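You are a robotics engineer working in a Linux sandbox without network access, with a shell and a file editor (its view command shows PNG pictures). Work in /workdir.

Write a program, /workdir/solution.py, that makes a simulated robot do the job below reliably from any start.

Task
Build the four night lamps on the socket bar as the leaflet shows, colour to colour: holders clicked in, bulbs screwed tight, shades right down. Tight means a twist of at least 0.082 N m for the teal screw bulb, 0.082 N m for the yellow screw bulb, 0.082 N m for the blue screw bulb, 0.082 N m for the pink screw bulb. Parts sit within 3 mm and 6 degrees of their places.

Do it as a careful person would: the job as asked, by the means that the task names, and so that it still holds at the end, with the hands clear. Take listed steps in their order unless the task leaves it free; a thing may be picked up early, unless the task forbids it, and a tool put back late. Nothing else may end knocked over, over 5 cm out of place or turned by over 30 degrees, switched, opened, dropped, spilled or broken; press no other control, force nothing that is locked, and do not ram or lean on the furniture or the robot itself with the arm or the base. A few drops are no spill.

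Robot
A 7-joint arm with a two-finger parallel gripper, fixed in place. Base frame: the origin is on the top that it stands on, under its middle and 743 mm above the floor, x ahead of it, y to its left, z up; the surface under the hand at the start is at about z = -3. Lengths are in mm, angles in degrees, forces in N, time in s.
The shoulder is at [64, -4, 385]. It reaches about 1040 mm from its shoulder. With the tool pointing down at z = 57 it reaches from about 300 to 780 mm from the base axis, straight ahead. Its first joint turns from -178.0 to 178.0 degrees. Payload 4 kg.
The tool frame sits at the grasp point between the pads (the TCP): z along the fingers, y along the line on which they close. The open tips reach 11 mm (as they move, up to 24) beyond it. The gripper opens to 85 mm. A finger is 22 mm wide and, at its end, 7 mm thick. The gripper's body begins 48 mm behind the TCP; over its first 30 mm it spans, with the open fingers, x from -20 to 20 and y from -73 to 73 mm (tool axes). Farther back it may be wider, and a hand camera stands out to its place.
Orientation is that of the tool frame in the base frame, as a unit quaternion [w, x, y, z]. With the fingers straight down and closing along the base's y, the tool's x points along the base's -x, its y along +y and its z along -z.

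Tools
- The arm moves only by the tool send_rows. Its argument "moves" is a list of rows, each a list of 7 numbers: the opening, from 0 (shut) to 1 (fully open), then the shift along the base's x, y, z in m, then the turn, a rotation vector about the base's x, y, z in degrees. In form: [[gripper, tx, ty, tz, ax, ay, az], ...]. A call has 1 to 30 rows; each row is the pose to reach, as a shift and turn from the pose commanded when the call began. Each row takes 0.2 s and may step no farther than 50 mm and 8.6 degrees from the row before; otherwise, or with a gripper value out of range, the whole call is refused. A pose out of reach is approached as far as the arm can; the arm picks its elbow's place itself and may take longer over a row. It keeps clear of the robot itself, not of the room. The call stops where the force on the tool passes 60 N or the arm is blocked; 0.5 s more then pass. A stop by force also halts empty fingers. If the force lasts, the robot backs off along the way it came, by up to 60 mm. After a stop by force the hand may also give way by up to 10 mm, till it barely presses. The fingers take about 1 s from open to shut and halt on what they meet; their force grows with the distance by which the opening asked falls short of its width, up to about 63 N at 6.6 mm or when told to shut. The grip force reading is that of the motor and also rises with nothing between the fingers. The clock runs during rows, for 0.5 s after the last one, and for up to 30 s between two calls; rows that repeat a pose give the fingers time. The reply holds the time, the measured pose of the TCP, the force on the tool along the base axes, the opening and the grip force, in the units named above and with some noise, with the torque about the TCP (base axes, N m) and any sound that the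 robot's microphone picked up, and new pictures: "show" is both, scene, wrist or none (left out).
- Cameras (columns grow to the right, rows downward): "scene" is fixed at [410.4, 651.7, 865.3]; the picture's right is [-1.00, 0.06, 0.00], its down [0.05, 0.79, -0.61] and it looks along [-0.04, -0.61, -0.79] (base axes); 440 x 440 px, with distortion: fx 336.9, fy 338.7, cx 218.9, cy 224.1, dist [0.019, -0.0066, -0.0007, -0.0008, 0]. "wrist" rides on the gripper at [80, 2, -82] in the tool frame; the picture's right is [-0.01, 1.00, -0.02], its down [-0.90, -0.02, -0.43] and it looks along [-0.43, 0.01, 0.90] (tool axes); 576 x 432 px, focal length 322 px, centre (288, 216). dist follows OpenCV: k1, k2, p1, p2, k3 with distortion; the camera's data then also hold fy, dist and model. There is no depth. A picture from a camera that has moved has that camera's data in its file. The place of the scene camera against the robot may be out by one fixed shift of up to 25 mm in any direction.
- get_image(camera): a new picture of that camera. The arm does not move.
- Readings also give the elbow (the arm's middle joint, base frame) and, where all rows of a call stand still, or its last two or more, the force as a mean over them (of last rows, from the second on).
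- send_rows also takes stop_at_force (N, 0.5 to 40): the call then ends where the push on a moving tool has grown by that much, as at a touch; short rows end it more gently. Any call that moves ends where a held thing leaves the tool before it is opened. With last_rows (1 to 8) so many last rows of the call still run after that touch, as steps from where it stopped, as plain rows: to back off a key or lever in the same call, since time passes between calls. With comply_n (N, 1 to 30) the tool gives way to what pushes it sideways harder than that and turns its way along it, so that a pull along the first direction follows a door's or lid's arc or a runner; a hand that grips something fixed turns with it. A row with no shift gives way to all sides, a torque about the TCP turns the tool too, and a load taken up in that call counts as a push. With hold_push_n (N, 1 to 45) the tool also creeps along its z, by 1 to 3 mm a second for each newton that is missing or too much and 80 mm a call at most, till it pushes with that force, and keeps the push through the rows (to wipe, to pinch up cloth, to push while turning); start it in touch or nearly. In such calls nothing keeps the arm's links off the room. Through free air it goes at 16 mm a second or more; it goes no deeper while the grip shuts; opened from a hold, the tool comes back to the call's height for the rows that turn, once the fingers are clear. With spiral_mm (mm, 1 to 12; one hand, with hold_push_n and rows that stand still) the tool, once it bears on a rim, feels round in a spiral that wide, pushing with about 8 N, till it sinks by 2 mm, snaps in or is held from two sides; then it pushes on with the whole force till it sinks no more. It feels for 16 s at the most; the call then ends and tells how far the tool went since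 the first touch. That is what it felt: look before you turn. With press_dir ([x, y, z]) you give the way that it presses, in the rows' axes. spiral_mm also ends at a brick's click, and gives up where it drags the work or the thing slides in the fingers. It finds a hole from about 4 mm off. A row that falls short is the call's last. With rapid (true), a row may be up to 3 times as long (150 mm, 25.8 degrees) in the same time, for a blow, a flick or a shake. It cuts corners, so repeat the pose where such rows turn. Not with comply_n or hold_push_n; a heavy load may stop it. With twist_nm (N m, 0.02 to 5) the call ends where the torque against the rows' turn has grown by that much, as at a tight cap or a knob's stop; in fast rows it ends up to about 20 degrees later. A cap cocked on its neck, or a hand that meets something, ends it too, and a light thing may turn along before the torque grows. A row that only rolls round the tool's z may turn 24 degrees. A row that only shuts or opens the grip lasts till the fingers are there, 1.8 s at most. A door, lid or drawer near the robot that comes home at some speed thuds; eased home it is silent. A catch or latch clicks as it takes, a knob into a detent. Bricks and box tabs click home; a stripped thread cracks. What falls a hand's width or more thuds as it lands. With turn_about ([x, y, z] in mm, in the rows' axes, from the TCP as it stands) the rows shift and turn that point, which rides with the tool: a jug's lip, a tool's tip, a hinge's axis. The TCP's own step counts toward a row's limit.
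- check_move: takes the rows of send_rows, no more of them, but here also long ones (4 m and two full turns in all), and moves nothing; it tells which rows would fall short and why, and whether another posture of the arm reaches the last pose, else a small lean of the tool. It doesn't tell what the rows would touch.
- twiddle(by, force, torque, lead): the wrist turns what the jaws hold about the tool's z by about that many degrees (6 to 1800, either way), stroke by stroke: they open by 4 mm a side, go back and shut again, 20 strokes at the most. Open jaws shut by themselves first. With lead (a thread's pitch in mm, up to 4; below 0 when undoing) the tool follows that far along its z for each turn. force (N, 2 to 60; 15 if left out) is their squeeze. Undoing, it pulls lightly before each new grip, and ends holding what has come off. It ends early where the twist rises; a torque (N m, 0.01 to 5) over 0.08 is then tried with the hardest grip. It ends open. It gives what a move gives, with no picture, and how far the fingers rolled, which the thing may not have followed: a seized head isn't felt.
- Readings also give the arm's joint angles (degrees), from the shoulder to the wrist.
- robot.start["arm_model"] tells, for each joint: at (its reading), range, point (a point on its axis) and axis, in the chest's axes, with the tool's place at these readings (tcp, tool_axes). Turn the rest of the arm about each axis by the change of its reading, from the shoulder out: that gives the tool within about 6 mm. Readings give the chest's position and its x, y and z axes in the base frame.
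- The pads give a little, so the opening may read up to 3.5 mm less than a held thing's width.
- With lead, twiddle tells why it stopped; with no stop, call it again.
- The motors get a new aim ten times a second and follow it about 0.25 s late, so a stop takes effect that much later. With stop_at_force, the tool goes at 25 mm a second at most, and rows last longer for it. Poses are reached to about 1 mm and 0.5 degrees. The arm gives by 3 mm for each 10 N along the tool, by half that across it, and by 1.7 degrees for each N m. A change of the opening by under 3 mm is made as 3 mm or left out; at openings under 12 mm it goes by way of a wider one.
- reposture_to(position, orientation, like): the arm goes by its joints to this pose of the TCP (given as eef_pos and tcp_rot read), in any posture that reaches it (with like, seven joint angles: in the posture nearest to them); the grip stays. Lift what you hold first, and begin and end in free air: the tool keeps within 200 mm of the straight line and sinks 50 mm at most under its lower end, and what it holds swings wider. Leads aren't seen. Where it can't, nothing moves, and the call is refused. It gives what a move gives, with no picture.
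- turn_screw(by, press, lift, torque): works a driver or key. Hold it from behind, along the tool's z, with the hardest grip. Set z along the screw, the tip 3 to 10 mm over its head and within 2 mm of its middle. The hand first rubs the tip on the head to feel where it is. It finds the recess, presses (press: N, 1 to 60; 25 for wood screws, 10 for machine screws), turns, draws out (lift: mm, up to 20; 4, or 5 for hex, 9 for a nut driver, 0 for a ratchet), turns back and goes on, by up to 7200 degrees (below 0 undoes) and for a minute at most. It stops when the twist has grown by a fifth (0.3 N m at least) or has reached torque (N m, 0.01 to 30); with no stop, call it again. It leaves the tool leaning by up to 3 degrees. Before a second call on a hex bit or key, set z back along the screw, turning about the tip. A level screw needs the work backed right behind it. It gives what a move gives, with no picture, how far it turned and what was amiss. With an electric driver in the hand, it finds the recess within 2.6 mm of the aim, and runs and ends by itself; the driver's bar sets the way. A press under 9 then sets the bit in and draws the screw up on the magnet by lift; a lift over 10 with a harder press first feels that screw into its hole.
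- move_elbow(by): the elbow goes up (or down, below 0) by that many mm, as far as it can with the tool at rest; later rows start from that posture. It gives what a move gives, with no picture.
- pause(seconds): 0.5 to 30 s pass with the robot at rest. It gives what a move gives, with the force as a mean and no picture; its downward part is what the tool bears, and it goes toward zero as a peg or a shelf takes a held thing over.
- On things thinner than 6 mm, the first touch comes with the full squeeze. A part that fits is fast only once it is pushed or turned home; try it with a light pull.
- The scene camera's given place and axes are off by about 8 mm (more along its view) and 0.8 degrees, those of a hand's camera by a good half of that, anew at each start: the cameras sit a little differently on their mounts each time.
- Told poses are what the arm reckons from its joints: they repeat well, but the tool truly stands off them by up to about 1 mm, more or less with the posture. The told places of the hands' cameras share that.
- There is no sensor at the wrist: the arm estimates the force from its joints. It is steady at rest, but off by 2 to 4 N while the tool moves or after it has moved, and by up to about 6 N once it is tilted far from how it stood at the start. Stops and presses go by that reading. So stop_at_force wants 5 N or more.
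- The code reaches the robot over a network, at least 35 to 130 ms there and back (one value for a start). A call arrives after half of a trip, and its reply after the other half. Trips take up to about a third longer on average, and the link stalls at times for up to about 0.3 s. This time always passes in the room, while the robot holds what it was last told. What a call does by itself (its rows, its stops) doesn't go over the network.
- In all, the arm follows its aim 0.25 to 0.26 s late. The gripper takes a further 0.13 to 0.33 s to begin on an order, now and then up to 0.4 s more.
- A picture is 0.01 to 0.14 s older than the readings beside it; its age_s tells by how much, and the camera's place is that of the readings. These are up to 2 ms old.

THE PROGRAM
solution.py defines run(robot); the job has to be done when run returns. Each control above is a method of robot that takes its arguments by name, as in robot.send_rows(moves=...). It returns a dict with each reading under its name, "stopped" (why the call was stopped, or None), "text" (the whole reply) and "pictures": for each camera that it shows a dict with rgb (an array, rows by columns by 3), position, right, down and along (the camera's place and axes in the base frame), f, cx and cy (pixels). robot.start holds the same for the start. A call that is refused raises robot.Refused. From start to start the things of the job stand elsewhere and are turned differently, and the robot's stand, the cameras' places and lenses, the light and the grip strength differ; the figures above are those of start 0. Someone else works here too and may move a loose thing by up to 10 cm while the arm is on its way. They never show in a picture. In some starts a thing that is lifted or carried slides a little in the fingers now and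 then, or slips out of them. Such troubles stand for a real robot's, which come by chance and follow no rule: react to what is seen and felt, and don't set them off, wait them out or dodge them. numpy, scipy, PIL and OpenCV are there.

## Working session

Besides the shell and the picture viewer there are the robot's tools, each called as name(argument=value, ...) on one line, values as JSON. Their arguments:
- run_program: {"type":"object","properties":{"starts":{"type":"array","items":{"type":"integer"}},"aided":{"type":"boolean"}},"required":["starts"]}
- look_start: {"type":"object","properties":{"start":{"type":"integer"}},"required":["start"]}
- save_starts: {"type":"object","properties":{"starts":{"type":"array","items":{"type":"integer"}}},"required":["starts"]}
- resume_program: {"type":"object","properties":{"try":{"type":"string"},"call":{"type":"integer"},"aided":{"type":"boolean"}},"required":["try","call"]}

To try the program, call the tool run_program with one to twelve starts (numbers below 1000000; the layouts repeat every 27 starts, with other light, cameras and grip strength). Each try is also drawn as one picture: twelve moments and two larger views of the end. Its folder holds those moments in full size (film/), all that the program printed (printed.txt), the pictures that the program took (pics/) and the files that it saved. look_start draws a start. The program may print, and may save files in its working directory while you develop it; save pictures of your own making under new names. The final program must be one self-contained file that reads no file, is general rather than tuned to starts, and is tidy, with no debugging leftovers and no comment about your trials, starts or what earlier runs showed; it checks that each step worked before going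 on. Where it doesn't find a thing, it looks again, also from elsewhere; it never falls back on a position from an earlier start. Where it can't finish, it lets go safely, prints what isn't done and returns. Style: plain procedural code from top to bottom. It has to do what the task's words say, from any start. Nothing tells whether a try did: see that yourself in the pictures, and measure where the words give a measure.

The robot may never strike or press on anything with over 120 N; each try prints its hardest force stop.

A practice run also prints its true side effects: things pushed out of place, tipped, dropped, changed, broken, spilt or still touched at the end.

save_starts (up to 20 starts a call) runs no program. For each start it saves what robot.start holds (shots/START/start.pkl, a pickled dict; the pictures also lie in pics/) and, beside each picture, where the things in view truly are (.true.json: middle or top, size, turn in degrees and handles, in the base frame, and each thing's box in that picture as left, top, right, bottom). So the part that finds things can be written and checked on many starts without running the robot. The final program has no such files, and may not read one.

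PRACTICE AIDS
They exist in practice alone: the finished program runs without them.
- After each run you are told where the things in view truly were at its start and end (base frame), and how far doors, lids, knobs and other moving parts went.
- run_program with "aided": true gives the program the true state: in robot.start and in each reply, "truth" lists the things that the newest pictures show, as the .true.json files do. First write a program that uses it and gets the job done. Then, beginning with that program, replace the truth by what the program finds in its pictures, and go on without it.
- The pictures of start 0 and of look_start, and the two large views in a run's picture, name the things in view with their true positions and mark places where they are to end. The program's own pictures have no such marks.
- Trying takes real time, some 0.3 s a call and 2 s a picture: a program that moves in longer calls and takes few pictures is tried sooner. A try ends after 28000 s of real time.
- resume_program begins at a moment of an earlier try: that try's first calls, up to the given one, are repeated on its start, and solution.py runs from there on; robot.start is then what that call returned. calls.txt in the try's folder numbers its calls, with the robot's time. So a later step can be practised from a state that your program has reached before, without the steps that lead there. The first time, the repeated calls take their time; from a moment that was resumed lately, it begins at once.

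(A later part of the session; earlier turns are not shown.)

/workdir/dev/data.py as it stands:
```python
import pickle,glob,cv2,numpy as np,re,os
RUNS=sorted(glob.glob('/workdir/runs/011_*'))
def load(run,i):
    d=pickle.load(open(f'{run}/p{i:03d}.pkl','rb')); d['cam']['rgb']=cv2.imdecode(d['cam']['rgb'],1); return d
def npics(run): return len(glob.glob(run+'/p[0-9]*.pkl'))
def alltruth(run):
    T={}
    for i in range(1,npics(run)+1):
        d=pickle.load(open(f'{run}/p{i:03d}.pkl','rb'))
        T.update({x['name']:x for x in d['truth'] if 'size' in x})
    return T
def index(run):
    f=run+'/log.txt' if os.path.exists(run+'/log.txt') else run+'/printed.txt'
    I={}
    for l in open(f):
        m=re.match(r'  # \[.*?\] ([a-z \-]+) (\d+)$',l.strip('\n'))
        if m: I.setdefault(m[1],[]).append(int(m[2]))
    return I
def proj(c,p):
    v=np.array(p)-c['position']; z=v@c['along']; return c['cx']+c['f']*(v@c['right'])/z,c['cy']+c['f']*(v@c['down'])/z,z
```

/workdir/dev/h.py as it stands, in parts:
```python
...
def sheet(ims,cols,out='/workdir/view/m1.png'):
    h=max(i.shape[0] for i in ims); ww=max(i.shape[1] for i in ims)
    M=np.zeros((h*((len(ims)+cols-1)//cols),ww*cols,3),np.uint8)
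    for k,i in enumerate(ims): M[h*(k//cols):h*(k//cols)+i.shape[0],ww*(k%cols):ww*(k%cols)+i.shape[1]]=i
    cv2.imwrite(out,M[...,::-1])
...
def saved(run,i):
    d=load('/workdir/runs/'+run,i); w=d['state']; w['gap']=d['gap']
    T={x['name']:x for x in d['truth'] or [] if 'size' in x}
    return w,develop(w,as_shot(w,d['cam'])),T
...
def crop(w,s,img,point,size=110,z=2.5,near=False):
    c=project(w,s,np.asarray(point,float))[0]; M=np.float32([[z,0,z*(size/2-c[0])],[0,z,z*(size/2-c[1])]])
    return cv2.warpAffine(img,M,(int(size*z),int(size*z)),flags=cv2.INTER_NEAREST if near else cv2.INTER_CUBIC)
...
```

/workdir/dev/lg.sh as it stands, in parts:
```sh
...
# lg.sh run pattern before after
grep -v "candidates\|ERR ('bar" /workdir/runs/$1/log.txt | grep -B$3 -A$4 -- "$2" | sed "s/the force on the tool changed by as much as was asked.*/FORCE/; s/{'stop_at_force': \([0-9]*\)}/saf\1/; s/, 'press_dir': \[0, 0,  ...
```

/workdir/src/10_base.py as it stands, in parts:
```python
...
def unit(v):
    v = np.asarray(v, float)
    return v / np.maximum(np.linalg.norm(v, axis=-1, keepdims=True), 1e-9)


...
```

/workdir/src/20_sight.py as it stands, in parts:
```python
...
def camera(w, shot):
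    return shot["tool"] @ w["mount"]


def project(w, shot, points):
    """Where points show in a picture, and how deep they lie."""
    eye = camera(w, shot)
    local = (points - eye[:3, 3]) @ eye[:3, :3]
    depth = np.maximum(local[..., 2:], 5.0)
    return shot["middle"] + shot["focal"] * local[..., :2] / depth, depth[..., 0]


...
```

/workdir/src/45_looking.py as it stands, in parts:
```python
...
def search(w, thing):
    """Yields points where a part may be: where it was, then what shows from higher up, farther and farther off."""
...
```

run_program(starts=[68,52,45,46,65,57,66,72,73,74,75,77], aided=true)

```text
start 68: the program ran to its end; ended at 1845 s after 1077 calls; force stops 0; side effects: none; picture: runs/022_start68/film.png
truly, at the start (base frame, mm): socket bar middle [231.0, 185.0, 6.0], turned -90.0 degrees; teal mini shade middle [298.0, -335.0, 22.0], turned -33.0 degrees; yellow mini shade middle [182.0, -103.0, 30.0], turned -100.0 degrees; pink mini shade middle [307.0, -125.0, 30.0], turned 31.0 degrees; teal plug-in holder middle [212.0, 454.0, 26.0], turned -92.0 degrees; teal screw bulb middle [307.0, 564.0, 12.0], turned -67.0 degrees; yellow plug-in holder middle [398.0, 411.0, 10.0], turned -83.0 degrees; yellow screw bulb middle [156.0, 536.0, 26.0], turned -110.0 degrees; blue plug-in holder middle [153.0, 456.0, 26.0], turned -92.0 degrees; blue screw bulb middle [384.0, 568.0, 4.0], turned 123.0 degrees; pink plug-in holder middle [271.0, 452.0, 26.0], turned -92.0 degrees; pink screw bulb middle [227.0, 607.0, 4.0], turned 24.0 degrees; night lamp leaflet middle [453.0, 165.0, 115.0], turned -91.0 degrees
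truly, at the end (base frame, mm): socket bar middle [232.0, 184.0, 6.0], turned -90.0 degrees; teal mini shade middle [232.0, 320.0, 66.0], turned 0.0 degrees; yellow mini shade middle [232.0, 229.0, 66.0], turned -90.0 degrees; blue mini shade middle [232.0, 138.0, 66.0], turned -90.0 degrees; pink mini shade middle [232.0, 48.0, 66.0], turned 90.0 degrees; teal screw bulb middle [232.0, 321.0, 66.0], turned 140.0 degrees; yellow screw bulb middle [232.0, 229.0, 66.0], turned 120.0 degrees; blue screw bulb middle [232.0, 139.0, 66.0], turned -76.0 degrees; pink screw bulb middle [232.0, 48.0, 66.0], turned -177.0 degrees; night lamp leaflet middle [453.0, 165.0, 115.0], turned -91.0 degrees
truly, parts that move: brown mailer left inner wall turns from 90 (shut) to 0 (open) degrees: 0 at the start, 0 to 0 on the way, 0 at the end; brown mailer left outer wall turns from 90 (shut) to 0 (open) degrees: -0 at the start, -0 to -0 on the way, -0 at the end
blue shade: it did not come up
blue shade: it has moved
All four lamps are built.

start 52: the program ran to its end; ended at 1886 s after 1026 calls; force stops 0; side effects: none; picture: runs/022_start52/film.png
truly, at the start (base frame, mm): socket bar middle [172.0, 271.0, 9.0], turned -86.0 degrees; teal mini shade middle [330.0, -12.0, 35.0], turned 109.0 degrees; yellow mini shade middle [199.0, -31.0, 35.0], turned -83.0 degrees; blue mini shade middle [165.0, -238.0, 28.0], turned -168.0 degrees; pink mini shade middle [335.0, -102.0, 35.0], turned 91.0 degrees; teal plug-in holder middle [110.0, 530.0, 30.0], turned -81.0 degrees; teal screw bulb middle [148.0, 754.0, 6.0], turned -98.0 degrees; yellow plug-in holder middle [293.0, 568.0, 13.0], turned 25.0 degrees; yellow screw bulb middle [32.0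, 607.0, 31.0], turned -113.0 degrees; blue plug-in holder middle [46.0, 519.0, 30.0], turned -81.0 degrees; blue screw bulb middle [286.0, 665.0, 5.0], turned -47.0 degrees; pink plug-in holder middle [175.0, 540.0, 30.0], turned -81.0 degrees; pink screw bulb middle [65.0, 684.0, 6.0], turned -114.0 degrees
truly, at the end (base frame, mm): socket bar middle [172.0, 272.0, 9.0], turned -87.0 degrees; teal mini shade middle [164.0, 425.0, 75.0], turned -177.0 degrees; yellow mini shade middle [170.0, 323.0, 75.0], turned -86.0 degrees; blue mini shade middle [174.0, 222.0, 75.0], turned -177.0 degrees; pink mini shade middle [180.0, 120.0, 75.0], turned 94.0 degrees; teal screw bulb middle [164.0, 424.0, 75.0], turned 10.0 degrees; yellow screw bulb middle [169.0, 323.0, 75.0], turned -169.0 degrees; blue screw bulb middle [175.0, 222.0, 75.0], turned 166.0 degrees; pink screw bulb middle [180.0, 120.0, 75.0], turned 8.0 degrees; night lamp leaflet middle [428.0, 307.0, 129.0], turned -79.0 degrees
truly, parts that move: brown mailer left inner wall turns from 90 (shut) to 0 (open) degrees: 0 at the start, 0 to 0 on the way, 0 at the end
blue bulb: it has moved
All four lamps are built.

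start 45: the program ran to its end; ended at 1884 s after 1086 calls; force stops 0; side effects: none; picture: runs/022_start45/film.png
truly, at the start (base frame, mm): socket bar middle [328.0, 209.0, 11.0], turned -101.0 degrees; teal mini shade middle [488.0, -207.0, 26.0], turned -170.0 degrees; yellow mini shade middle [241.0, -98.0, 35.0], turned -109.0 degrees; blue mini shade middle [234.0, -265.0, 32.0], turned 72.0 degrees; pink mini shade middle [350.0, -224.0, 35.0], turned -178.0 degrees; teal plug-in holder middle [382.0, 463.0, 30.0], turned -104.0 degrees; teal screw bulb middle [477.0, 580.0, 7.0], turned 48.0 degrees; yellow plug-in holder middle [547.0, 391.0, 15.0], turned 50.0 degrees; yellow screw bulb middle [344.0, 555.0, 31.0], turned 110.0 degrees; blue plug-in holder middle [325.0, 477.0, 30.0], turned -104.0 degrees; blue screw bulb middle [556.0, 593.0, 7.0], turned 68.0 degrees; pink plug-in holder middle [440.0, 449.0, 30.0], turned -104.0 degrees; pink screw bulb middle [411.0, 603.0, 7.0], turned -177.0 degrees; night lamp leaflet middle [579.0, 136.0, 132.0], turned -104.0 degrees; bulb board middle [421.0, 495.0, 8.0], turned -104.0 degrees
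truly, at the end (base frame, mm): socket bar middle [329.0, 210.0, 11.0], turned -102.0 degrees; teal mini shade middle [356.0, 345.0, 71.0], turned 168.0 degrees; yellow mini shade middle [339.0, 255.0, 71.0], turned -102.0 degrees; blue mini shade middle [319.0, 165.0, 71.0], turned 78.0 degrees; pink mini shade middle [301.0, 76.0, 71.0], turned 168.0 degrees; teal screw bulb middle [357.0, 345.0, 71.0], turned -95.0 degrees; yellow screw bulb middle [338.0, 256.0, 71.0], turned -17.0 degrees; blue screw bulb middle [320.0, 166.0, 71.0], turned -18.0 degrees; pink screw bulb middle [301.0, 76.0, 71.0], turned -6.0 degrees; night lamp leaflet middle [579.0, 136.0, 132.0], turned -104.0 degrees
truly, parts that move: brown mailer left inner wall turns from 90 (shut) to 0 (open) degrees: 0 at the start, 0 to 0 on the way, 0 at the end
All four lamps are built.

start 46: the program ran to its end; ended at 1682 s after 956 calls; force stops 1, the hardest at 60 N; side effects: none; picture: runs/022_start46/film.png
truly, at the start (base frame, mm): socket bar middle [366.0, -20.0, 12.0], turned -133.0 degrees; teal mini shade middle [136.0, -407.0, 38.0], turned 60.0 degrees; yellow mini shade middle [157.0, -242.0, 38.0], turned -135.0 degrees; blue mini shade middle [81.0, -327.0, 38.0], turned 146.0 degrees; pink mini shade middle [290.0, -344.0, 38.0], turned -66.0 degrees; teal plug-in holder middle [544.0, 176.0, 34.0], turned -133.0 degrees; teal screw bulb middle [681.0, 272.0, 8.0], turned 70.0 degrees; yellow plug-in holder middle [593.0, 14.0, 16.0], turned -112.0 degrees; yellow screw bulb middle [557.0, 288.0, 34.0], turned -82.0 degrees; blue plug-in holder middle [440.0, 291.0, 16.0], turned -99.0 degrees; blue screw bulb middle [724.0, 230.0,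 8.0], turned 59.0 degrees; pink plug-in holder middle [593.0, 130.0, 34.0], turned -133.0 degrees; pink screw bulb middle [606.0, 242.0, 34.0], turned 32.0 degrees; bulb board middle [599.0, 186.0, 9.0], turned -133.0 degrees
truly, at the end (base frame, mm): socket bar middle [367.0, -21.0, 12.0], turned -133.0 degrees; teal mini shade middle [473.0, 92.0, 80.0], turned 47.0 degrees; yellow mini shade middle [403.0, 17.0, 80.0], turned -133.0 degrees; blue mini shade middle [332.0, -59.0, 80.0], turned 137.0 degrees; pink mini shade middle [261.0, -134.0, 80.0], turned -43.0 degrees; teal screw bulb middle [473.0, 92.0, 80.0], turned 130.0 degrees; yellow screw bulb middle [402.0, 16.0, 80.0], turned 16.0 degrees; blue screw bulb middle [332.0, -59.0, 80.0], turned -12.0 degrees; pink screw bulb middle [261.0, -135.0, 80.0], turned 129.0 degrees; night lamp leaflet middle [564.0, -205.0, 132.0], turned -133.0 degrees; shade board middle [165.0, -320.0, -1.0], turned -131.0 degrees
All four lamps are built.

start 65: the program ran to its end; ended at 1299 s after 716 calls; force stops 0; side effects: none; picture: runs/022_start65/film.png
truly, at the start (base frame, mm): socket bar middle [398.0, 83.0, 11.0], turned -122.0 degrees; teal mini shade middle [324.0, -231.0, 36.0], turned 71.0 degrees; yellow mini shade middle [190.0, -153.0, 36.0], turned -123.0 degrees; blue mini shade middle [133.0, -278.0, 36.0], turned 58.0 degrees; pink mini shade middle [227.0, -303.0, 36.0], turned 171.0 degrees; teal plug-in holder middle [512.0, 328.0, 30.0], turned -120.0 degrees; teal screw bulb middle [603.0, 367.0, 31.0], turned -176.0 degrees; yellow plug-in holder middle [532.0, 178.0, 15.0], turned 0.0 degrees; yellow screw bulb middle [501.0, 427.0, 31.0], turned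 -117.0 degrees; blue plug-in holder middle [461.0, 358.0, 30.0], turned -120.0 degrees; blue screw bulb middle [755.0, 286.0, 8.0], turned 174.0 degrees; pink plug-in holder middle [563.0, 298.0, 30.0], turned -120.0 degrees; pink screw bulb middle [552.0, 397.0, 31.0], turned 142.0 degrees; bulb board middle [558.0, 347.0, 8.0], turned -120.0 degrees; night lamp leaflet middle [606.0, -51.0, 134.0], turned -122.0 degrees
truly, at the end (base frame, mm): socket bar middle [399.0, 84.0, 11.0], turned -122.0 degrees; teal mini shade middle [472.0, 202.0, 71.0], turned 57.0 degrees; yellow mini shade middle [423.0, 124.0, 71.0], turned -122.0 degrees; blue mini shade middle [375.0, 45.0, 71.0], turned 58.0 degrees; pink mini shade middle [326.0, -33.0, 71.0], turned 148.0 degrees; teal screw bulb middle [472.0, 202.0, 71.0], turned -134.0 degrees; yellow screw bulb middle [424.0, 124.0, 71.0], turned -75.0 degrees; blue screw bulb middle [375.0, 45.0, 71.0], turned -52.0 degrees; pink screw bulb middle [327.0, -33.0, 71.0], turned -175.0 degrees; night lamp leaflet middle [606.0, -51.0, 134.0], turned -122.0 degrees
All four lamps are built.

start 57: the program ran to its end; ended at 1183 s after 671 calls; force stops 0; side effects: none; picture: runs/022_start57/film.png
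truly, at the start (base frame, mm): socket bar middle [375.0, -11.0, 9.0], turned -130.0 degrees; teal mini shade middle [275.0, -260.0, 34.0], turned 125.0 degrees; yellow mini shade middle [158.0, -198.0, 34.0], turned -135.0 degrees; blue mini shade middle [-5.0, -353.0, 25.0], turned -154.0 degrees; pink mini shade middle [155.0, -358.0, 34.0], turned -43.0 degrees; teal plug-in holder middle [533.0, 204.0, 30.0], turned -131.0 degrees; teal screw bulb middle [636.0, 227.0, 30.0], turned 67.0 degrees; yellow plug-in holder middle [552.0, 19.0, 14.0], turned -63.0 degrees; yellow screw bulb middle [589.0, 268.0, 30.0], turned -77.0 degrees; blue plug-in holder middle [486.0, 245.0, 30.0], turned -131.0 degrees; blue screw bulb middle [684.0, 186.0, 30.0], turned -129.0 degrees; pink plug-in holder middle [581.0, 163.0, 30.0], turned -131.0 degrees; pink screw bulb middle [541.0, 309.0, 30.0], turned -152.0 degrees; night lamp leaflet middle [557.0, -190.0, 133.0], turned -131.0 degrees
truly, at the end (base frame, mm): socket bar middle [375.0, -11.0, 9.0], turned -130.0 degrees; teal mini shade middle [469.0, 101.0, 73.0], turned 140.0 degrees; yellow mini shade middle [406.0, 27.0, 73.0], turned -130.0 degrees; blue mini shade middle [345.0, -48.0, 73.0], turned -130.0 degrees; pink mini shade middle [282.0, -122.0, 73.0], turned -37.0 degrees; teal screw bulb middle [469.0, 102.0, 73.0], turned -166.0 degrees; yellow screw bulb middle [407.0, 27.0, 73.0], turned 50.0 degrees; blue screw bulb middle [344.0, -48.0, 73.0], turned -2.0 degrees; pink screw bulb middle [282.0, -122.0, 73.0], turned -24.0 degrees; night lamp leaflet middle [557.0, -190.0, 133.0], turned -131.0 degrees; shade board middle [164.0, -273.0, -3.0], turned -131.0 degrees
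truly, parts that move: brown mailer left inner wall turns from 90 (shut) to 0 (open) degrees: 0 at the start, 0 to 0 on the way, 0 at the end
yellow shade: it has moved
All four lamps are built.

start 66: the program ran to its end; ended at 1909 s after 1158 calls; force stops 0; side effects: none; picture: runs/022_start66/film.png
truly, at the start (base frame, mm): socket bar middle [295.0, 133.0, 12.0], turned -100.0 degrees; teal mini shade middle [309.0, -161.0, 35.0], turned 141.0 degrees; yellow mini shade middle [197.0, -158.0, 35.0], turned -106.0 degrees; blue mini shade middle [8.0, -304.0, 27.0], turned 151.0 degrees; pink mini shade middle [294.0, -313.0, 35.0], turned -149.0 degrees; yellow plug-in holder middle [461.0, 288.0, 16.0], turned 65.0 degrees; yellow screw bulb middle [294.0, 464.0, 31.0], turned 50.0 degrees; blue plug-in holder middle [278.0, 388.0, 31.0], turned -102.0 degrees; blue screw bulb middle [498.0, 472.0, 10.0], turned 9.0 degrees; pink screw bulb middle [376.0, 505.0, 9.0], turned 142.0 degrees; night lamp leaflet middle [553.0, 65.0, 128.0], turned -101.0 degrees
truly, at the end (base frame, mm): socket bar middle [294.0, 134.0, 12.0], turned -100.0 degrees; teal mini shade middle [317.0, 265.0, 70.0], turned 170.0 degrees; yellow mini shade middle [302.0, 178.0, 70.0], turned -99.0 degrees; blue mini shade middle [287.0, 90.0, 70.0], turned 170.0 degrees; pink mini shade middle [272.0, 2.0, 70.0], turned -99.0 degrees; teal screw bulb middle [317.0, 266.0, 70.0], turned -158.0 degrees; yellow screw bulb middle [302.0, 177.0, 70.0], turned -41.0 degrees; blue screw bulb middle [287.0, 91.0, 70.0], turned 71.0 degrees; pink screw bulb middle [272.0, 3.0, 70.0], turned -154.0 degrees; night lamp leaflet middle [553.0, 65.0,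 128.0], turned -101.0 degrees
teal bulb: it has moved
All four lamps are built.

start 72: the program ran to its end; ended at 1566 s after 884 calls; force stops 0; side effects: none; picture: runs/022_start72/film.png
truly, at the start (base frame, mm): socket bar middle [328.0, 209.0, 11.0], turned -101.0 degrees; teal mini shade middle [488.0, -207.0, 26.0], turned -170.0 degrees; yellow mini shade middle [241.0, -98.0, 35.0], turned -109.0 degrees; blue mini shade middle [234.0, -267.0, 32.0], turned 72.0 degrees; pink mini shade middle [350.0, -224.0, 35.0], turned -178.0 degrees; teal plug-in holder middle [382.0, 463.0, 30.0], turned -104.0 degrees; teal screw bulb middle [477.0, 586.0, 7.0], turned 43.0 degrees; yellow plug-in holder middle [550.0, 394.0, 15.0], turned 50.0 degrees; yellow screw bulb middle [344.0, 555.0, 31.0], turned 110.0 degrees; blue plug-in holder middle [325.0, 477.0, 30.0], turned -104.0 degrees; blue screw bulb middle [554.0, 592.0, 7.0], turned 72.0 degrees; pink plug-in holder middle [440.0, 449.0, 30.0], turned -104.0 degrees; pink screw bulb middle [411.0, 604.0, 7.0], turned -177.0 degrees; bulb board middle [421.0, 495.0, 8.0], turned -104.0 degrees
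truly, at the end (base frame, mm): socket bar middle [329.0, 210.0, 11.0], turned -101.0 degrees; teal mini shade middle [356.0, 345.0, 71.0], turned 169.0 degrees; yellow mini shade middle [338.0, 255.0, 71.0], turned -101.0 degrees; blue mini shade middle [320.0, 165.0, 71.0], turned 78.0 degrees; pink mini shade middle [302.0, 75.0, 71.0], turned 168.0 degrees; teal screw bulb middle [356.0, 345.0, 71.0], turned -109.0 degrees; yellow screw bulb middle [338.0, 255.0, 71.0], turned -17.0 degrees; blue screw bulb middle [320.0, 165.0, 71.0], turned -70.0 degrees; pink screw bulb middle [302.0, 76.0, 71.0], turned -160.0 degrees; night lamp leaflet middle [579.0, 136.0, 132.0], turned -104.0 degrees; bulb board middle [421.0, 495.0, 8.0], turned -104.0 degrees
truly, parts that move: brown mailer left inner wall turns from 90 (shut) to 0 (open) degrees: 0 at the start, 0 to 0 on the way, 0 at the end
All four lamps are built.

start 73: the program ran to its end; ended at 1619 s after 973 calls; force stops 0; side effects: none; picture: runs/022_start73/film.png
truly, at the start (base frame, mm): socket bar middle [366.0, -20.0, 12.0], turned -133.0 degrees; teal mini shade middle [136.0, -407.0, 38.0], turned 60.0 degrees; yellow mini shade middle [157.0, -242.0, 38.0], turned -135.0 degrees; blue mini shade middle [81.0, -327.0, 38.0], turned 146.0 degrees; pink mini shade middle [290.0, -344.0, 38.0], turned -66.0 degrees; teal plug-in holder middle [544.0, 176.0, 34.0], turned -133.0 degrees; teal screw bulb middle [681.0, 272.0, 8.0], turned 70.0 degrees; yellow plug-in holder middle [571.0, -11.0, 15.0], turned -80.0 degrees; yellow screw bulb middle [557.0, 288.0, 34.0], turned -82.0 degrees; blue plug-in holder middle [439.0, 290.0, 16.0], turned -103.0 degrees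; blue screw bulb middle [743.0, 237.0, 8.0], turned 35.0 degrees; pink plug-in holder middle [593.0, 130.0, 34.0], turned -133.0 degrees; pink screw bulb middle [606.0, 242.0, 34.0], turned 32.0 degrees; night lamp leaflet middle [564.0, -205.0, 132.0], turned -133.0 degrees; bulb board middle [599.0, 186.0, 9.0], turned -133.0 degrees
truly, at the end (base frame, mm): socket bar middle [367.0, -20.0, 12.0], turned -133.0 degrees; teal mini shade middle [474.0, 93.0, 80.0], turned 47.0 degrees; yellow mini shade middle [403.0, 18.0, 80.0], turned -133.0 degrees; blue mini shade middle [332.0, -59.0, 80.0], turned 137.0 degrees; pink mini shade middle [262.0, -134.0, 80.0], turned -43.0 degrees; blue screw bulb middle [332.0, -58.0, 80.0], turned -30.0 degrees; pink screw bulb middle [261.0, -134.0, 80.0], turned 130.0 degrees; night lamp leaflet middle [564.0, -205.0, 132.0], turned -133.0 degrees; shade board middle [165.0, -320.0, -1.0], turned -131.0 degrees
All four lamps are built.

start 74: the program ran to its end; ended at 1485 s after 825 calls; force stops 0; side effects: none; picture: runs/022_start74/film.png
truly, at the start (base frame, mm): socket bar middle [294.0, 50.0, 14.0], turned -83.0 degrees; teal mini shade middle [508.0, -306.0, 29.0], turned -26.0 degrees; yellow mini shade middle [243.0, -253.0, 39.0], turned -93.0 degrees; blue mini shade middle [123.0, -360.0, 29.0], turned -23.0 degrees; pink mini shade middle [386.0, -226.0, 39.0], turned 103.0 degrees; teal plug-in holder middle [264.0, 302.0, 33.0], turned -89.0 degrees; teal screw bulb middle [323.0, 384.0, 34.0], turned 175.0 degrees; yellow plug-in holder middle [468.0, 361.0, 18.0], turned 87.0 degrees; yellow screw bulb middle [203.0, 383.0, 34.0], turned -114.0 degrees; blue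 plug-in holder middle [204.0, 301.0, 33.0], turned -89.0 degrees; blue screw bulb middle [354.0, 485.0, 11.0], turned 142.0 degrees; pink plug-in holder middle [324.0, 302.0, 33.0], turned -89.0 degrees; pink screw bulb middle [260.0, 446.0, 10.0], turned -149.0 degrees; bulb board middle [293.0, 343.0, 11.0], turned -89.0 degrees
truly, at the end (base frame, mm): socket bar middle [297.0, 50.0, 14.0], turned -84.0 degrees; teal mini shade middle [282.0, 188.0, 75.0], turned 6.0 degrees; yellow mini shade middle [292.0, 95.0, 75.0], turned -83.0 degrees; blue mini shade middle [302.0, 3.0, 75.0], turned 7.0 degrees; pink mini shade middle [313.0, -89.0, 75.0], turned 96.0 degrees; teal screw bulb middle [282.0, 188.0, 75.0], turned 171.0 degrees; yellow screw bulb middle [292.0, 96.0, 75.0], turned -118.0 degrees; blue screw bulb middle [302.0, 4.0, 75.0], turned 134.0 degrees; pink screw bulb middle [313.0, -89.0, 75.0], turned 65.0 degrees; night lamp leaflet middle [544.0, 28.0, 132.0], turned -87.0 degrees; shade board middle [299.0, -302.0, 3.0], turned -89.0 degrees
All four lamps are built.

start 75: the program ran to its end; ended at 1375 s after 764 calls; force stops 0; side effects: none; picture: runs/022_start75/film.png
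truly, at the start (base frame, mm): socket bar middle [308.0, -147.0, 6.0], turned -150.0 degrees; teal mini shade middle [-17.0, -568.0, 22.0], turned -50.0 degrees; yellow mini shade middle [35.0, -263.0, 32.0], turned -152.0 degrees; blue mini shade middle [53.0, -398.0, 32.0], turned -149.0 degrees; pink mini shade middle [-52.0, -324.0, 32.0], turned -85.0 degrees; teal plug-in holder middle [529.0, 4.0, 27.0], turned -147.0 degrees; teal screw bulb middle [634.0, -2.0, 28.0], turned -37.0 degrees; yellow plug-in holder middle [511.0, -178.0, 11.0], turned 104.0 degrees; yellow screw bulb middle [565.0, 103.0, 28.0], turned -25.0 degrees; blue plug-in holder middle [439.0, 129.0, 8.0], turned -157.0 degrees; blue screw bulb middle [645.0, -82.0, 12.0], turned 36.0 degrees; pink plug-in holder middle [563.0, -49.0, 27.0], turned -147.0 degrees; pink screw bulb middle [600.0, 50.0, 28.0], turned -53.0 degrees; bulb board middle [582.0, 1.0, 4.0], turned -147.0 degrees; night lamp leaflet middle [414.0, -386.0, 123.0], turned -152.0 degrees
truly, at the end (base frame, mm): socket bar middle [309.0, -148.0, 6.0], turned -150.0 degrees; teal mini shade middle [435.0, -74.0, 70.0], turned -61.0 degrees; yellow mini shade middle [352.0, -124.0, 70.0], turned -150.0 degrees; blue mini shade middle [268.0, -172.0, 70.0], turned -150.0 degrees; pink mini shade middle [184.0, -222.0, 70.0], turned -60.0 degrees; teal screw bulb middle [436.0, -74.0, 70.0], turned -37.0 degrees; yellow screw bulb middle [351.0, -124.0, 70.0], turned -24.0 degrees; blue screw bulb middle [268.0, -172.0, 70.0], turned 4.0 degrees; pink screw bulb middle [184.0, -221.0, 70.0], turned -53.0 degrees; night lamp leaflet middle [414.0, -386.0, 123.0], turned -152.0 degrees
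All four lamps are built.

start 77: the program ran to its end; ended at 1602 s after 921 calls; force stops 1, the hardest at 60 N; side effects: none; picture: runs/022_start77/film.png
truly, at the start (base frame, mm): socket bar middle [331.0, 62.0, 8.0], turned -140.0 degrees; teal mini shade middle [172.0, -345.0, 33.0], turned -81.0 degrees; yellow mini shade middle [160.0, -171.0, 33.0], turned -131.0 degrees; blue mini shade middle [102.0, -260.0, 33.0], turned 45.0 degrees; pink mini shade middle [275.0, -277.0, 33.0], turned -112.0 degrees; teal plug-in holder middle [485.0, 291.0, 28.0], turned -126.0 degrees; teal screw bulb middle [614.0, 376.0, 5.0], turned 141.0 degrees; yellow plug-in holder middle [669.0, 169.0, 12.0], turned 4.0 degrees; yellow screw bulb middle [484.0, 396.0, 29.0], turned -107.0 degrees; blue plug-in holder middle [435.0, 327.0, 28.0], turned -126.0 degrees; blue screw bulb middle [718.0, 284.0, 5.0], turned 105.0 degrees; pink plug-in holder middle [536.0, 254.0, 28.0], turned -126.0 degrees; pink screw bulb middle [618.0, 469.0, 5.0], turned -122.0 degrees; night lamp leaflet middle [555.0, -90.0, 127.0], turned -127.0 degrees
truly, at the end (base frame, mm): socket bar middle [331.0, 63.0, 8.0], turned -140.0 degrees; teal mini shade middle [443.0, 155.0, 71.0], turned -50.0 degrees; yellow mini shade middle [369.0, 93.0, 71.0], turned -141.0 degrees; blue mini shade middle [294.0, 32.0, 71.0], turned 40.0 degrees; pink mini shade middle [220.0, -30.0, 71.0], turned -50.0 degrees; teal screw bulb middle [443.0, 156.0, 71.0], turned 128.0 degrees; yellow screw bulb middle [369.0, 94.0, 71.0], turned -50.0 degrees; blue screw bulb middle [295.0, 32.0, 71.0], turned 147.0 degrees; pink screw bulb middle [220.0, -30.0, 71.0],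 turned 120.0 degrees; night lamp leaflet middle [555.0, -90.0, 127.0], turned -127.0 degrees; bulb board middle [535.0, 307.0, 5.0], turned -126.0 degrees
All four lamps are built.
```

```bash
cd /workdir; cat > dev/turned.py <<'EOF'
import re,sys,glob
for f in sorted(glob.glob('/workdir/runs/%s_start*/log.txt'%sys.argv[1])):
    print(f.split('/')[-2]); cur=[]
    for l in open(f):
        m=re.search(r'turned (\d+) (\S+) (\w+) (\S+) (\S+)',l)
        if m:
            a,s,st,t1,t2=m.groups()
            cur.append(('%s%s'%(a,'!' if st=='True' else '') if s=='3.2' else '[%.2f]'%min(float(t1),float(t2))))
        elif '=====' in l and cur: print('    ',' '.join(cur)); cur=[]
EOF
python3 dev/turned.py 022; grep -h FINAL runs/022_start46/log.txt | cut -c1-200; tail -14 runs/022_start46/log.txt | cut -c1-200
```

```text
022_start45
     140 140! [-0.08] 132 140! [-0.23] 140 140 [-0.16] 140 [0.12] [-0.05] 140! [0.05] [-0.11] 128! [0.10] [0.28]
     140! [0.07] [0.03] 92 140! [-0.00] 140! [-0.02] 60! [0.02] 140! [-0.01] 124! [-0.01] 72! [-0.13] 52! [0.02] 40 140 [-0.01] 140 [0.02] 140! [0.14] [0.38]
     140! [-0.08] 140! [-0.22] 132 140 140! [0.00] 112 140! [-0.10] 140! [-0.11] 140! [-0.15] 140! [0.18] [0.42]
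     140! [-0.15] 124! [0.00] 108 140! [0.00] 52! [-0.15] 140! [-0.12] 140! [0.01] 132! [0.02] 80 140! [-0.30] 124! [-0.22] 124 [-0.06] 140! [-0.06] 140! [0.07] [0.02] 124! [0.11] [0.27]
022_start46
     140! [-0.00] 140 140 140! [-0.01] 132! [0.02] 44 140! [0.10] [-0.08] 88! [0.11] [0.54]
     140! [0.02] 140 140! [0.01] 40! [0.02] 140! [0.02] 140! [0.34]
     140 140! [-0.01] 128! [0.01] 120! [-0.03] 40! [0.01] 32 140 140! [0.01] 68 [-0.01] 140! [-0.02] 120! [0.01] 100! [0.34]
     140! [0.02] 128! [-0.07] 28 140! [0.01] 120 140! [-0.03] 80! [0.03] 60! [-0.01] 48 140! [0.01] 52! [0.01] 32 [-0.00] 140! [0.01] 108! [0.20]
022_start52
     140 140 140 140 140 [-0.01] 140! [0.30]
     84! [-0.01] 60 84! [0.00] 72 84! [-0.01] 44! [-0.09] 28! [-0.01] 84 84! [-0.09] 84! [0.00] 52 84 [-0.01] 84! [0.01] 40 [-0.05] 84 [0.04] [-0.04] 84! [0.27]
     84! [0.00] 40 84 84! [0.02] 84! [-0.00] 68 84 84! [-0.20] 60! [-0.06] 28 84! [-0.01] 84 [-0.03] 84! [0.01] 60! [-0.01] 44 [0.01] 84! [-0.00] 80! [0.05] [-0.02] 72! [0.07] [0.39]
     140 140 140 140! [-0.09] 112 140 [0.01] 140! [0.17] [0.40]
022_start57
     140 140 140 140 140! [0.15] [0.20]
     140 140 140! [0.01] 112 140! [-0.02] 80 140! [0.13] [0.29]
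     140 140 140 140 140! [0.06] [0.17] [0.12] [0.17]
     140 140! [0.01] 140 140 140! [0.10] [0.33]
022_start65
     140! [-0.01] 140 140! [-0.05] 100 140 140! [0.04] [0.06] [0.01] 28! [0.28]
     140 140 140 140 140! [0.29]
     140 140 140 140! [0.02] 80 140! [0.01] 84! [0.23]
     180 180 180! [0.00] 160 180! [0.00] 164! [-0.06] 132! [0.05] [0.35]
022_start66
     140 140 140! [-0.19] 72! [-0.21] 52 140! [-0.07] 128! [-0.02] 60 140! [-0.10] 132! [-0.09] 72 [-0.07] 140! [0.01] 120! [-0.11] 140! [0.07] [0.14] [-0.03] 132! [0.10] [0.13] [0.13] [0.07] 128! [0.03] 120! [0.15] [0.18] [0.20]
     140! [-0.09] 140! [0.00] 92 140! [-0.06] 64! [0.01] 32 140 140! [0.01] 64 [-0.12] 140! [0.03] 128! [0.12] [0.09] [0.15] [0.27]
     140 140! [0.02] 100! [0.03] 92 140! [0.01] 140 140! [0.02] 120 [0.02] 140! [0.10] [0.12] [0.32]
     140! [-0.00] 40 140! [-0.20] 128! [-0.06] 120 140! [-0.07] 120 140 [-0.15] 140! [0.02] 124! [0.03] 48 [-0.04] 140! [-0.01] 132! [0.13] [0.12] [0.18] [0.19]
022_start68
     140 140! [-0.05] 124 140 140 140! [-0.01] 108! [0.01] 68 [0.01] 140! [-0.00] 88 [0.01] 140! [0.26]
     140 140 140! [-0.08] 52! [-0.05] 140! [0.01] 88 140! [-0.01] 124 [0.01] 140! [0.02] 52 [0.03] [0.02] 140! [0.24]
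     140! [0.01] 68 140! [0.01] 120! [-0.08] 92 140! [-0.02] 84! [0.01] 60 140! [-0.09] 68 140! [-0.02] 128! [0.01] 68! [-0.03] 140! [-0.05] 100! [-0.01] 32 [-0.02] 140! [0.04] [0.06] [0.04] [0.34]
     140! [-0.01] 120 140 140! [0.02] 140! [-0.05] 60 140! [-0.12] 124! [-0.06] 92 [-0.06] 140! [0.05] [-0.02] 140! [0.26]
022_start72
     140! [0.02] 140 140 140! [-0.14] 100 140! [0.03] 128! [0.00] 88! [0.01] 84! [-0.11] 72 [0.02] 140 [0.05] [0.31]
     140 140 140 140 140! [0.01] 128 [-0.02] 140 [0.09] [-0.03] 140! [0.11] [0.21]
     140! [0.01] 140! [0.02] 92 140! [-0.09] 140 140 [-0.02] 140! [0.01] 128 [-0.12] 140! [0.29]
     140 140 140 140 140 [0.03] 140! [-0.11] 60 [0.07] [0.10] [0.32]
022_start73
     140 140! [-0.03] 128! [0.04] [0.01] 72! [0.01] 60! [-0.01] 32 140! [-0.10] 100! [0.01] 88 140 [0.04] [-0.22] 140! [-0.06] 132! [0.18] [0.32]
     140 140 140! [-0.05] 100! [0.00] 60 140! [0.01] 128 140! [0.11] [0.23]
     140! [0.01] 140! [0.01] 124 140! [0.01] 128 140! [-0.13] 112! [-0.03] 52 140! [-0.05] 124! [0.02] 72! [0.04] [0.10] [0.54]
     140! [0.01] 132! [-0.01] 124 140! [0.01] 140! [-0.08] 80! [-0.19] 140! [-0.02] 60 140! [-0.08] 120! [0.13] [0.28]
022_start74
     140 140! [-0.14] 100! [0.01] 140! [-0.01] 88! [0.03] 52 140 140! [-0.03] 60 [-0.02] 140! [0.32]
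     180 180! [-0.01] 68! [-0.00] 180! [-0.01] 128 180 [-0.02] 180! [0.06] [0.26]
     140 140 140 140 140 [0.04] [-0.02] 140! [0.24]
     140 140! [0.02] 124 140 140! [-0.01] 80! [-0.02] 140! [-0.02] 80! [0.03] 40 [0.03] 140! [0.16] [0.31]
022_start75
     180 180 180! [-0.01] 140 180! [-0.02] 180! [0.27]
     140 140! [-0.05] 100! [0.00] 72 140! [0.01] 100 140 140! [-0.05] 140! [0.24]
     140 140! [-0.02] 44 140! [-0.01] 48 140! [0.03] 120 140 [-0.02] 140! [0.24]
     140 140! [0.01] 72 140 140 140! [-0.07] 64 [-0.05] 140! [0.27]
022_start77
     140 140! [-0.00] 100! [-0.06] 140! [0.01] 100 140! [-0.03] 112! [0.01] 80 140! [0.29]
     140! [-0.02] 88! [-0.02] 60 140! [-0.02] 100! [0.01] 140! [-0.04] 80 140! [0.02] 60 140! [0.03] 52! [0.27]
     140! [0.00] 60 140! [-0.02] 124! [-0.01] 84! [0.01] 28 140! [-0.06] 100! [-0.08] 88! [-0.01] 64! [0.00] 52! [-0.07] 140! [-0.04] 64! [0.01] 32 140! [-0.05] 72! [0.00] 60! [0.28]
     140 140 140 140! [0.00] 84 140! [0.36]
  # [1682|1684|85|p136] FINAL
  # [1675|1679|84|p134] bar 0.52 [0.11 0.14 0.03] -0.04
      ERR ('bar', 5) at [368. -21.  29.] err [ 0.5  0.2 -0.7] tilt 0.0/0 yawerr 0.0
  # [1675|1679|84|p134] seated ('shade', 2) 0.63 [-0.23  0.47 -0.18]
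      ERR ('shade', 2) at [333. -59.  80.] err [ 0.7  0.1 -0.5] tilt 0.2/0 yawerr -0.0
  # [1675|1679|84|p134] ===== pink shade 3
    . t1677 n5  [300.1, -121.2, 209.1] e [-0.5  0.3  0.3] J [-16, 32, -3, 113, 14, 61, -15] F [-2.1, -0.6, 0.1] T 0.19 g85.0 85.0 0.1   
    . t1680 n10  [226.2, -182.0, 201.4] e [ 0.3 -0.9 -0.2] J [-69, 30, -1, 121, -20, 55, 21] F [-2.6, 0.8, -3.0] T 0.05 g85.0 85.0 0.1   
  # [1680|1682|85|p136] bar 0.44 [ 0.45 -0.46 -0.12] -0.12
      ERR ('bar', 5) at [368. -21.  28.] err [ 1.  -0.3 -0.8] tilt 0.0/0 yawerr -0.1
  # [1680|1682|85|p136] seated ('shade', 3) 0.6 [-0.55  0.02 -0.4 ]
      ERR ('shade', 3) at [ 262. -135.   79.] err [ 1.  -0.5 -0.8] tilt 0.4/0 yawerr -0.5
    . t1682 n9  [347.4, -314.1, 342.9] e [-0.1  0.1 -0. ] J [-49, 7, -1, 115, 0, 37, 0] F [-1.2, -0.2, -0.8] T 0.41 g85.0 85.0 0.1   
  # [1682|1684|85|p136] unwound 0 6
  # [1682|1684|85|p136] FINAL
```

```bash
cd /workdir && for r in 46 77; do grep -n -B6 -A4 "passe\|60 N" runs/022_start$r/log.txt | grep -v "ERR" | sed "s/the force on the tool changed by as much as was asked.*/FORCE/; s/, 'press_dir': \[0, 0, -1\]//; s/  */ /g" | cut -c1-260; echo; done; grep -c SETBACK runs/022*/log.txt; grep -h "replanning\|refused" runs/022*/log.txt | wc -l
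```

```text
288- . t343 n6 [472.8, 93.9, 96.1] e [ 0.3 -0.2 -0.1] J [8, 43, -5, 111, 9, 25, -4] F [-0.1, 0.7, 0.2] T 0.12 g23.1 31.2 58.4 IH [ 0. 0.9 -0.8] t0/0
289- . t346 n10 {'stop_at_force': 10} [473.0, 94.5, 84.2] e [0. 0. 0.] J [9, 45, -5, 111, 9, 23, -4] F [-1.7, -1.3, 3.1] T 0.19 g23.1 31.2 57.5 stopped in row 9: the force on the tool changed by as much a IH [-0.1 0.4 -0.7] t0/0
290- # [346|347|44|p47] lowered 12.87 [-1.6 -2. 2.9]
291- . t362 n5 {'hold_push_n': 12, 'spiral_mm': 4} [473.0, 93.6, 82.8] e [0. 0. 0.] J [7, 45, -6, 111, 8, 23, -3] F [-3.3, 5.2, 7.1] T 0.25 g23.1 31.2 58.5 IH [-0.2 1.1 -1.1] t1/1
292- # [362|372|44|p47] spiralled 11.47 [-3.2 4.5 6.9]
293- . t365 n8 {'hold_push_n': 25} [472.5, 92.8, 75.6] e [0. 0. 0.] J [8, 46, -5, 111, 9, 22, -3] F [-6.4, 3.2, 24.4] T 0.42 g23.1 31.2 57.7 IH [-0.3 0.1 -1.3] t1/1
294: . t366 n8 {'hold_push_n': 36} [472.1, 93.2, 71.3] e [0. 0. 0.] J [8, 47, -5, 111, 9, 21, -3] F [-0.5, 0.0, 0.5] T 0.4 g23.1 31.2 58.1 snap stopped in row 2: the force on the tool passed its limit at IH [-0.1 0.4 -0.6] t0/0
295- # [366|376|44|p47] pressed -0.03 [-0.4 -0.7 0.3] snap
296- . t367 n1 [472.1, 93.2, 71.2] e [ 0. 0. -0.1] J [8, 47, -5, 111, 9, 21, -3] F [-0.1, -0.4, -0.2] T 0.27 g45.2 44.9 0.0 
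297- . t369 n5 [472.4, 92.6, 116.8] e [ 0.3 -0.6 0.5] J [7, 41, -6, 111, 8, 28, -3] F [-1.0, 0.0, -1.6] T 0.15 g45.2 44.9 0.1 
298- # [369|378|44|p47] ===== teal holder 6

186- . t221 n6 [441.7, 155.8, 89.0] e [-0.2 0.4 -0.2] J [25, 43, 4, 113, -8, 22, 5] F [1.2, -0.5, 0.2] T -0.01 g20.9 28.4 37.3 IH [ 0.5 -0. -0.1] t0/0
187- . t223 n10 {'stop_at_force': 10} [442.5, 155.8, 78.1] e [0. 0. 0.] J [24, 45, 4, 113, -8, 21, 5] F [0.9, -0.2, 4.4] T -0.12 g20.9 28.4 37.6 stopped in row 9: the force on the tool changed by as much a IH [ 0.6 0. -0. ] t0/0
188- # [223|268|30|p34] lowered 12.44 [-0.3 0.3 4.2]
189- . t233 n5 {'hold_push_n': 12, 'spiral_mm': 4} [441.6, 158.0, 71.7] e [0. 0. 0.] J [28, 46, 6, 113, -7, 20, 3] F [0.4, 0.1, 1.5] T -0.13 g20.9 28.4 38.0 stopped in row 5: it sank and bears again, or is held from t IH [ 0.2 -0.2 0.6] t2/2
190- # [233|282|30|p34] spiralled 6.06 [-0.8 0.6 1.3]
191- . t236 n8 {'hold_push_n': 25} [441.7, 158.2, 69.7] e [0. 0. 0.] J [28, 46, 6, 113, -7, 21, 3] F [-4.2, -2.3, 24.6] T -0.15 g20.9 28.4 37.9 IH [ 0.1 -0. -0.4] t2/2
192: . t237 n8 {'hold_push_n': 36} [442.0, 157.7, 66.1] e [0. 0. 0.] J [28, 47, 6, 113, -7, 20, 3] F [-0.2, 0.3, 2.3] T -0.1 g20.9 28.4 37.1 snap stopped in row 3: the force on the tool passed its limit at IH [-0.3 0.4 0. ] t2/2
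193- # [237|287|30|p34] pressed 0.46 [-1.4 0.8 2.1] snap
194- . t238 n1 [441.9, 157.7, 66.0] e [-0.1 0. -0.1] J [28, 47, 6, 113, -7, 20, 3] F [-0.7, 0.4, 1.6] T -0.15 g42.4 42.4 0.1 
195- . t239 n5 [442.2, 158.0, 111.6] e [0.2 0.3 0.5] J [29, 41, 7, 112, -6, 26, 2] F [-0.3, -0.2, 0.3] T -0.47 g42.4 42.4 0.0 
196- # [239|289|30|p34] ===== teal holder 6

runs/022_start45/log.txt:0
runs/022_start46/log.txt:0
runs/022_start52/log.txt:1
runs/022_start57/log.txt:1
runs/022_start65/log.txt:0
runs/022_start66/log.txt:1
runs/022_start68/log.txt:2
runs/022_start72/log.txt:0
runs/022_start73/log.txt:0
runs/022_start74/log.txt:0
runs/022_start75/log.txt:0
runs/022_start77/log.txt:0
8
```

```bash
cd /workdir && cat > /tmp/t.py <<'EOF'
exec(open('/workdir/dev/h.py').read())
ims=[]
for i in (129,131,133,136):
    w,s,T=saved('022_start46',i)
    ims.append(s['raw'])
sheet(ims,2)
print(open('/workdir/start0/pics/000_scene.json').read()[:600])
import json
f=glob.glob('/workdir/shots/5/pics/*scene*.true.json')[0]
for x in json.load(open(f)) if isinstance(json.load(open(f)),list) else json.load(open(f))['things']:
    if 'shade' in json.dumps(x): print(json.dumps(x)[:400])
EOF
python3 /tmp/t.py
```

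```text
{"position": [410.4, 651.7, 865.3], "right": [-0.9983, 0.0585, 0.0], "down": [0.0462, 0.7896, -0.6118], "along": [-0.0358, -0.6108, -0.791], "f": 336.9, "cx": 218.9, "cy": 224.1, "fy": 338.7, "dist": [0.019, -0.0066, -0.0007, -0.0008, 0], "model": "radial", "age_s": 0.09}
{"name": "teal mini shade", "centre": [217.0, -393.0, 36.0], "size": [65.0, 65.0, 65.0], "yaw": 119.0, "tilt": 11, "foot_top_z": [-4.0, 77.0], "box": [334, 132, 342, 150]}
{"name": "yellow mini shade", "centre": [161.0, -159.0, 40.0], "size": [65.0, 65.0, 65.0], "yaw": -125.0, "tilt": 0, "foot_top_z": [8.0, 72.0], "box": [282, 180, 303, 204]}
{"name": "blue mini shade", "centre": [38.0, -362.0, 31.0], "size": [65.0, 65.0, 65.0], "yaw": -94.0, "tilt": 0, "foot_top_z": [-1.0, 64.0], "box": [343, 167, 374, 195]}
{"name": "pink mini shade", "centre": [324.0, -186.0, 38.0], "size": [65.0, 65.0, 65.0], "yaw": -25.0, "tilt": 16, "foot_top_z": [-3.0, 79.0], "box": [256, 142, 279, 169]}
```

View /workdir/view/m1.png

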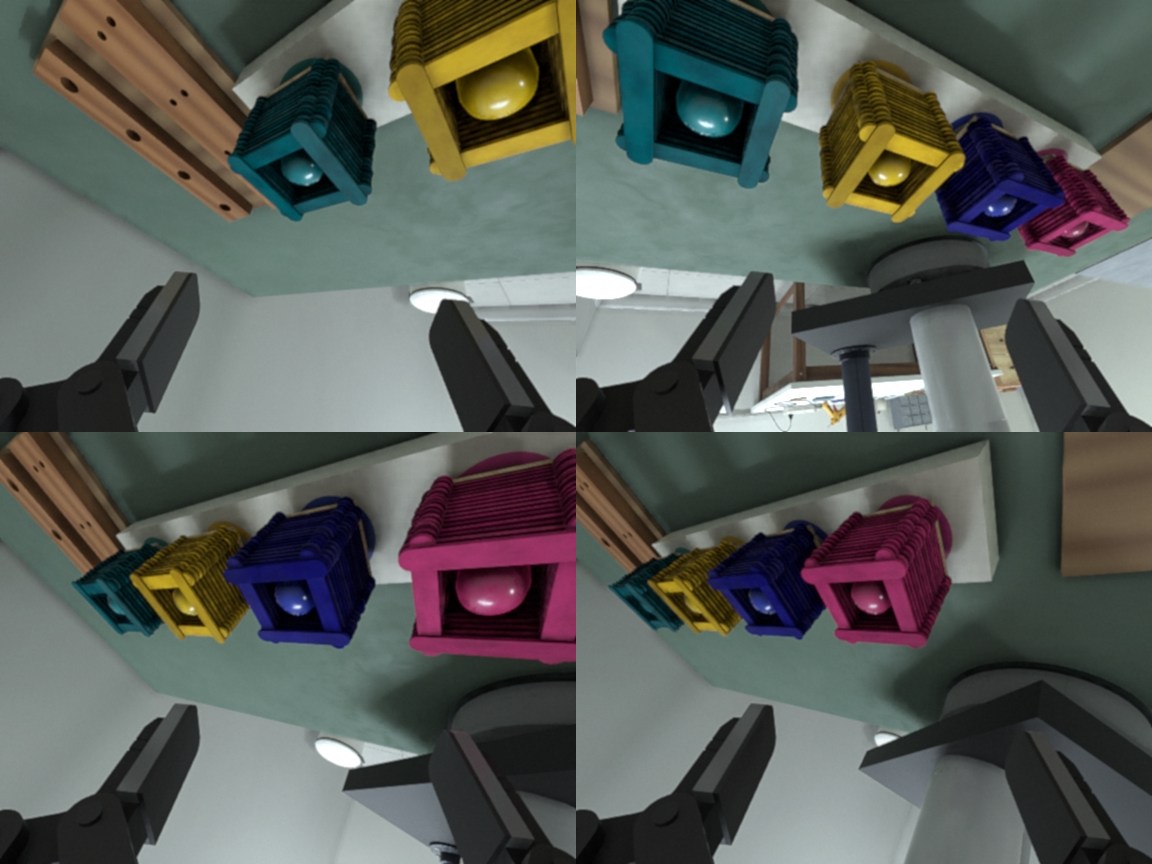

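```bash
cd /workdir && cat > /tmp/t.py <<'EOF'
exec(open('/workdir/dev/h.py').read())
w,s,T=saved('022_start46',20)
L=w['leaflet'][0]
best=[]
for i in range(1,137):
    try: w2,s,T2=saved('022_start46',i)
    except Exception as e: continue
    px,d=project(w2,s,L[:3,3]); 
    c=camera(w2,s)[:3,3]
    if 100<px[0]<476 and 80<px[1]<330 and d>0: best.append((abs(unit(c-L[:3,3])@L[:3,2])/d**2,i))
best.sort(reverse=True); print(best[:5])
ims=[]
for _,i in best[:2]:
    w2,s,T2=saved('022_start46',i); ims.append(crop(w2,s,s['raw'],L[:3,3],300,2.2))
sheet(ims,2)
EOF
python3 /tmp/t.py
```

```text
[(np.float64(5.074732469908801e-06), 27), (np.float64(4.331663577670612e-06), 67), (np.float64(3.7375746946385615e-06), 9), (np.float64(3.2859888103189717e-06), 8)]
```

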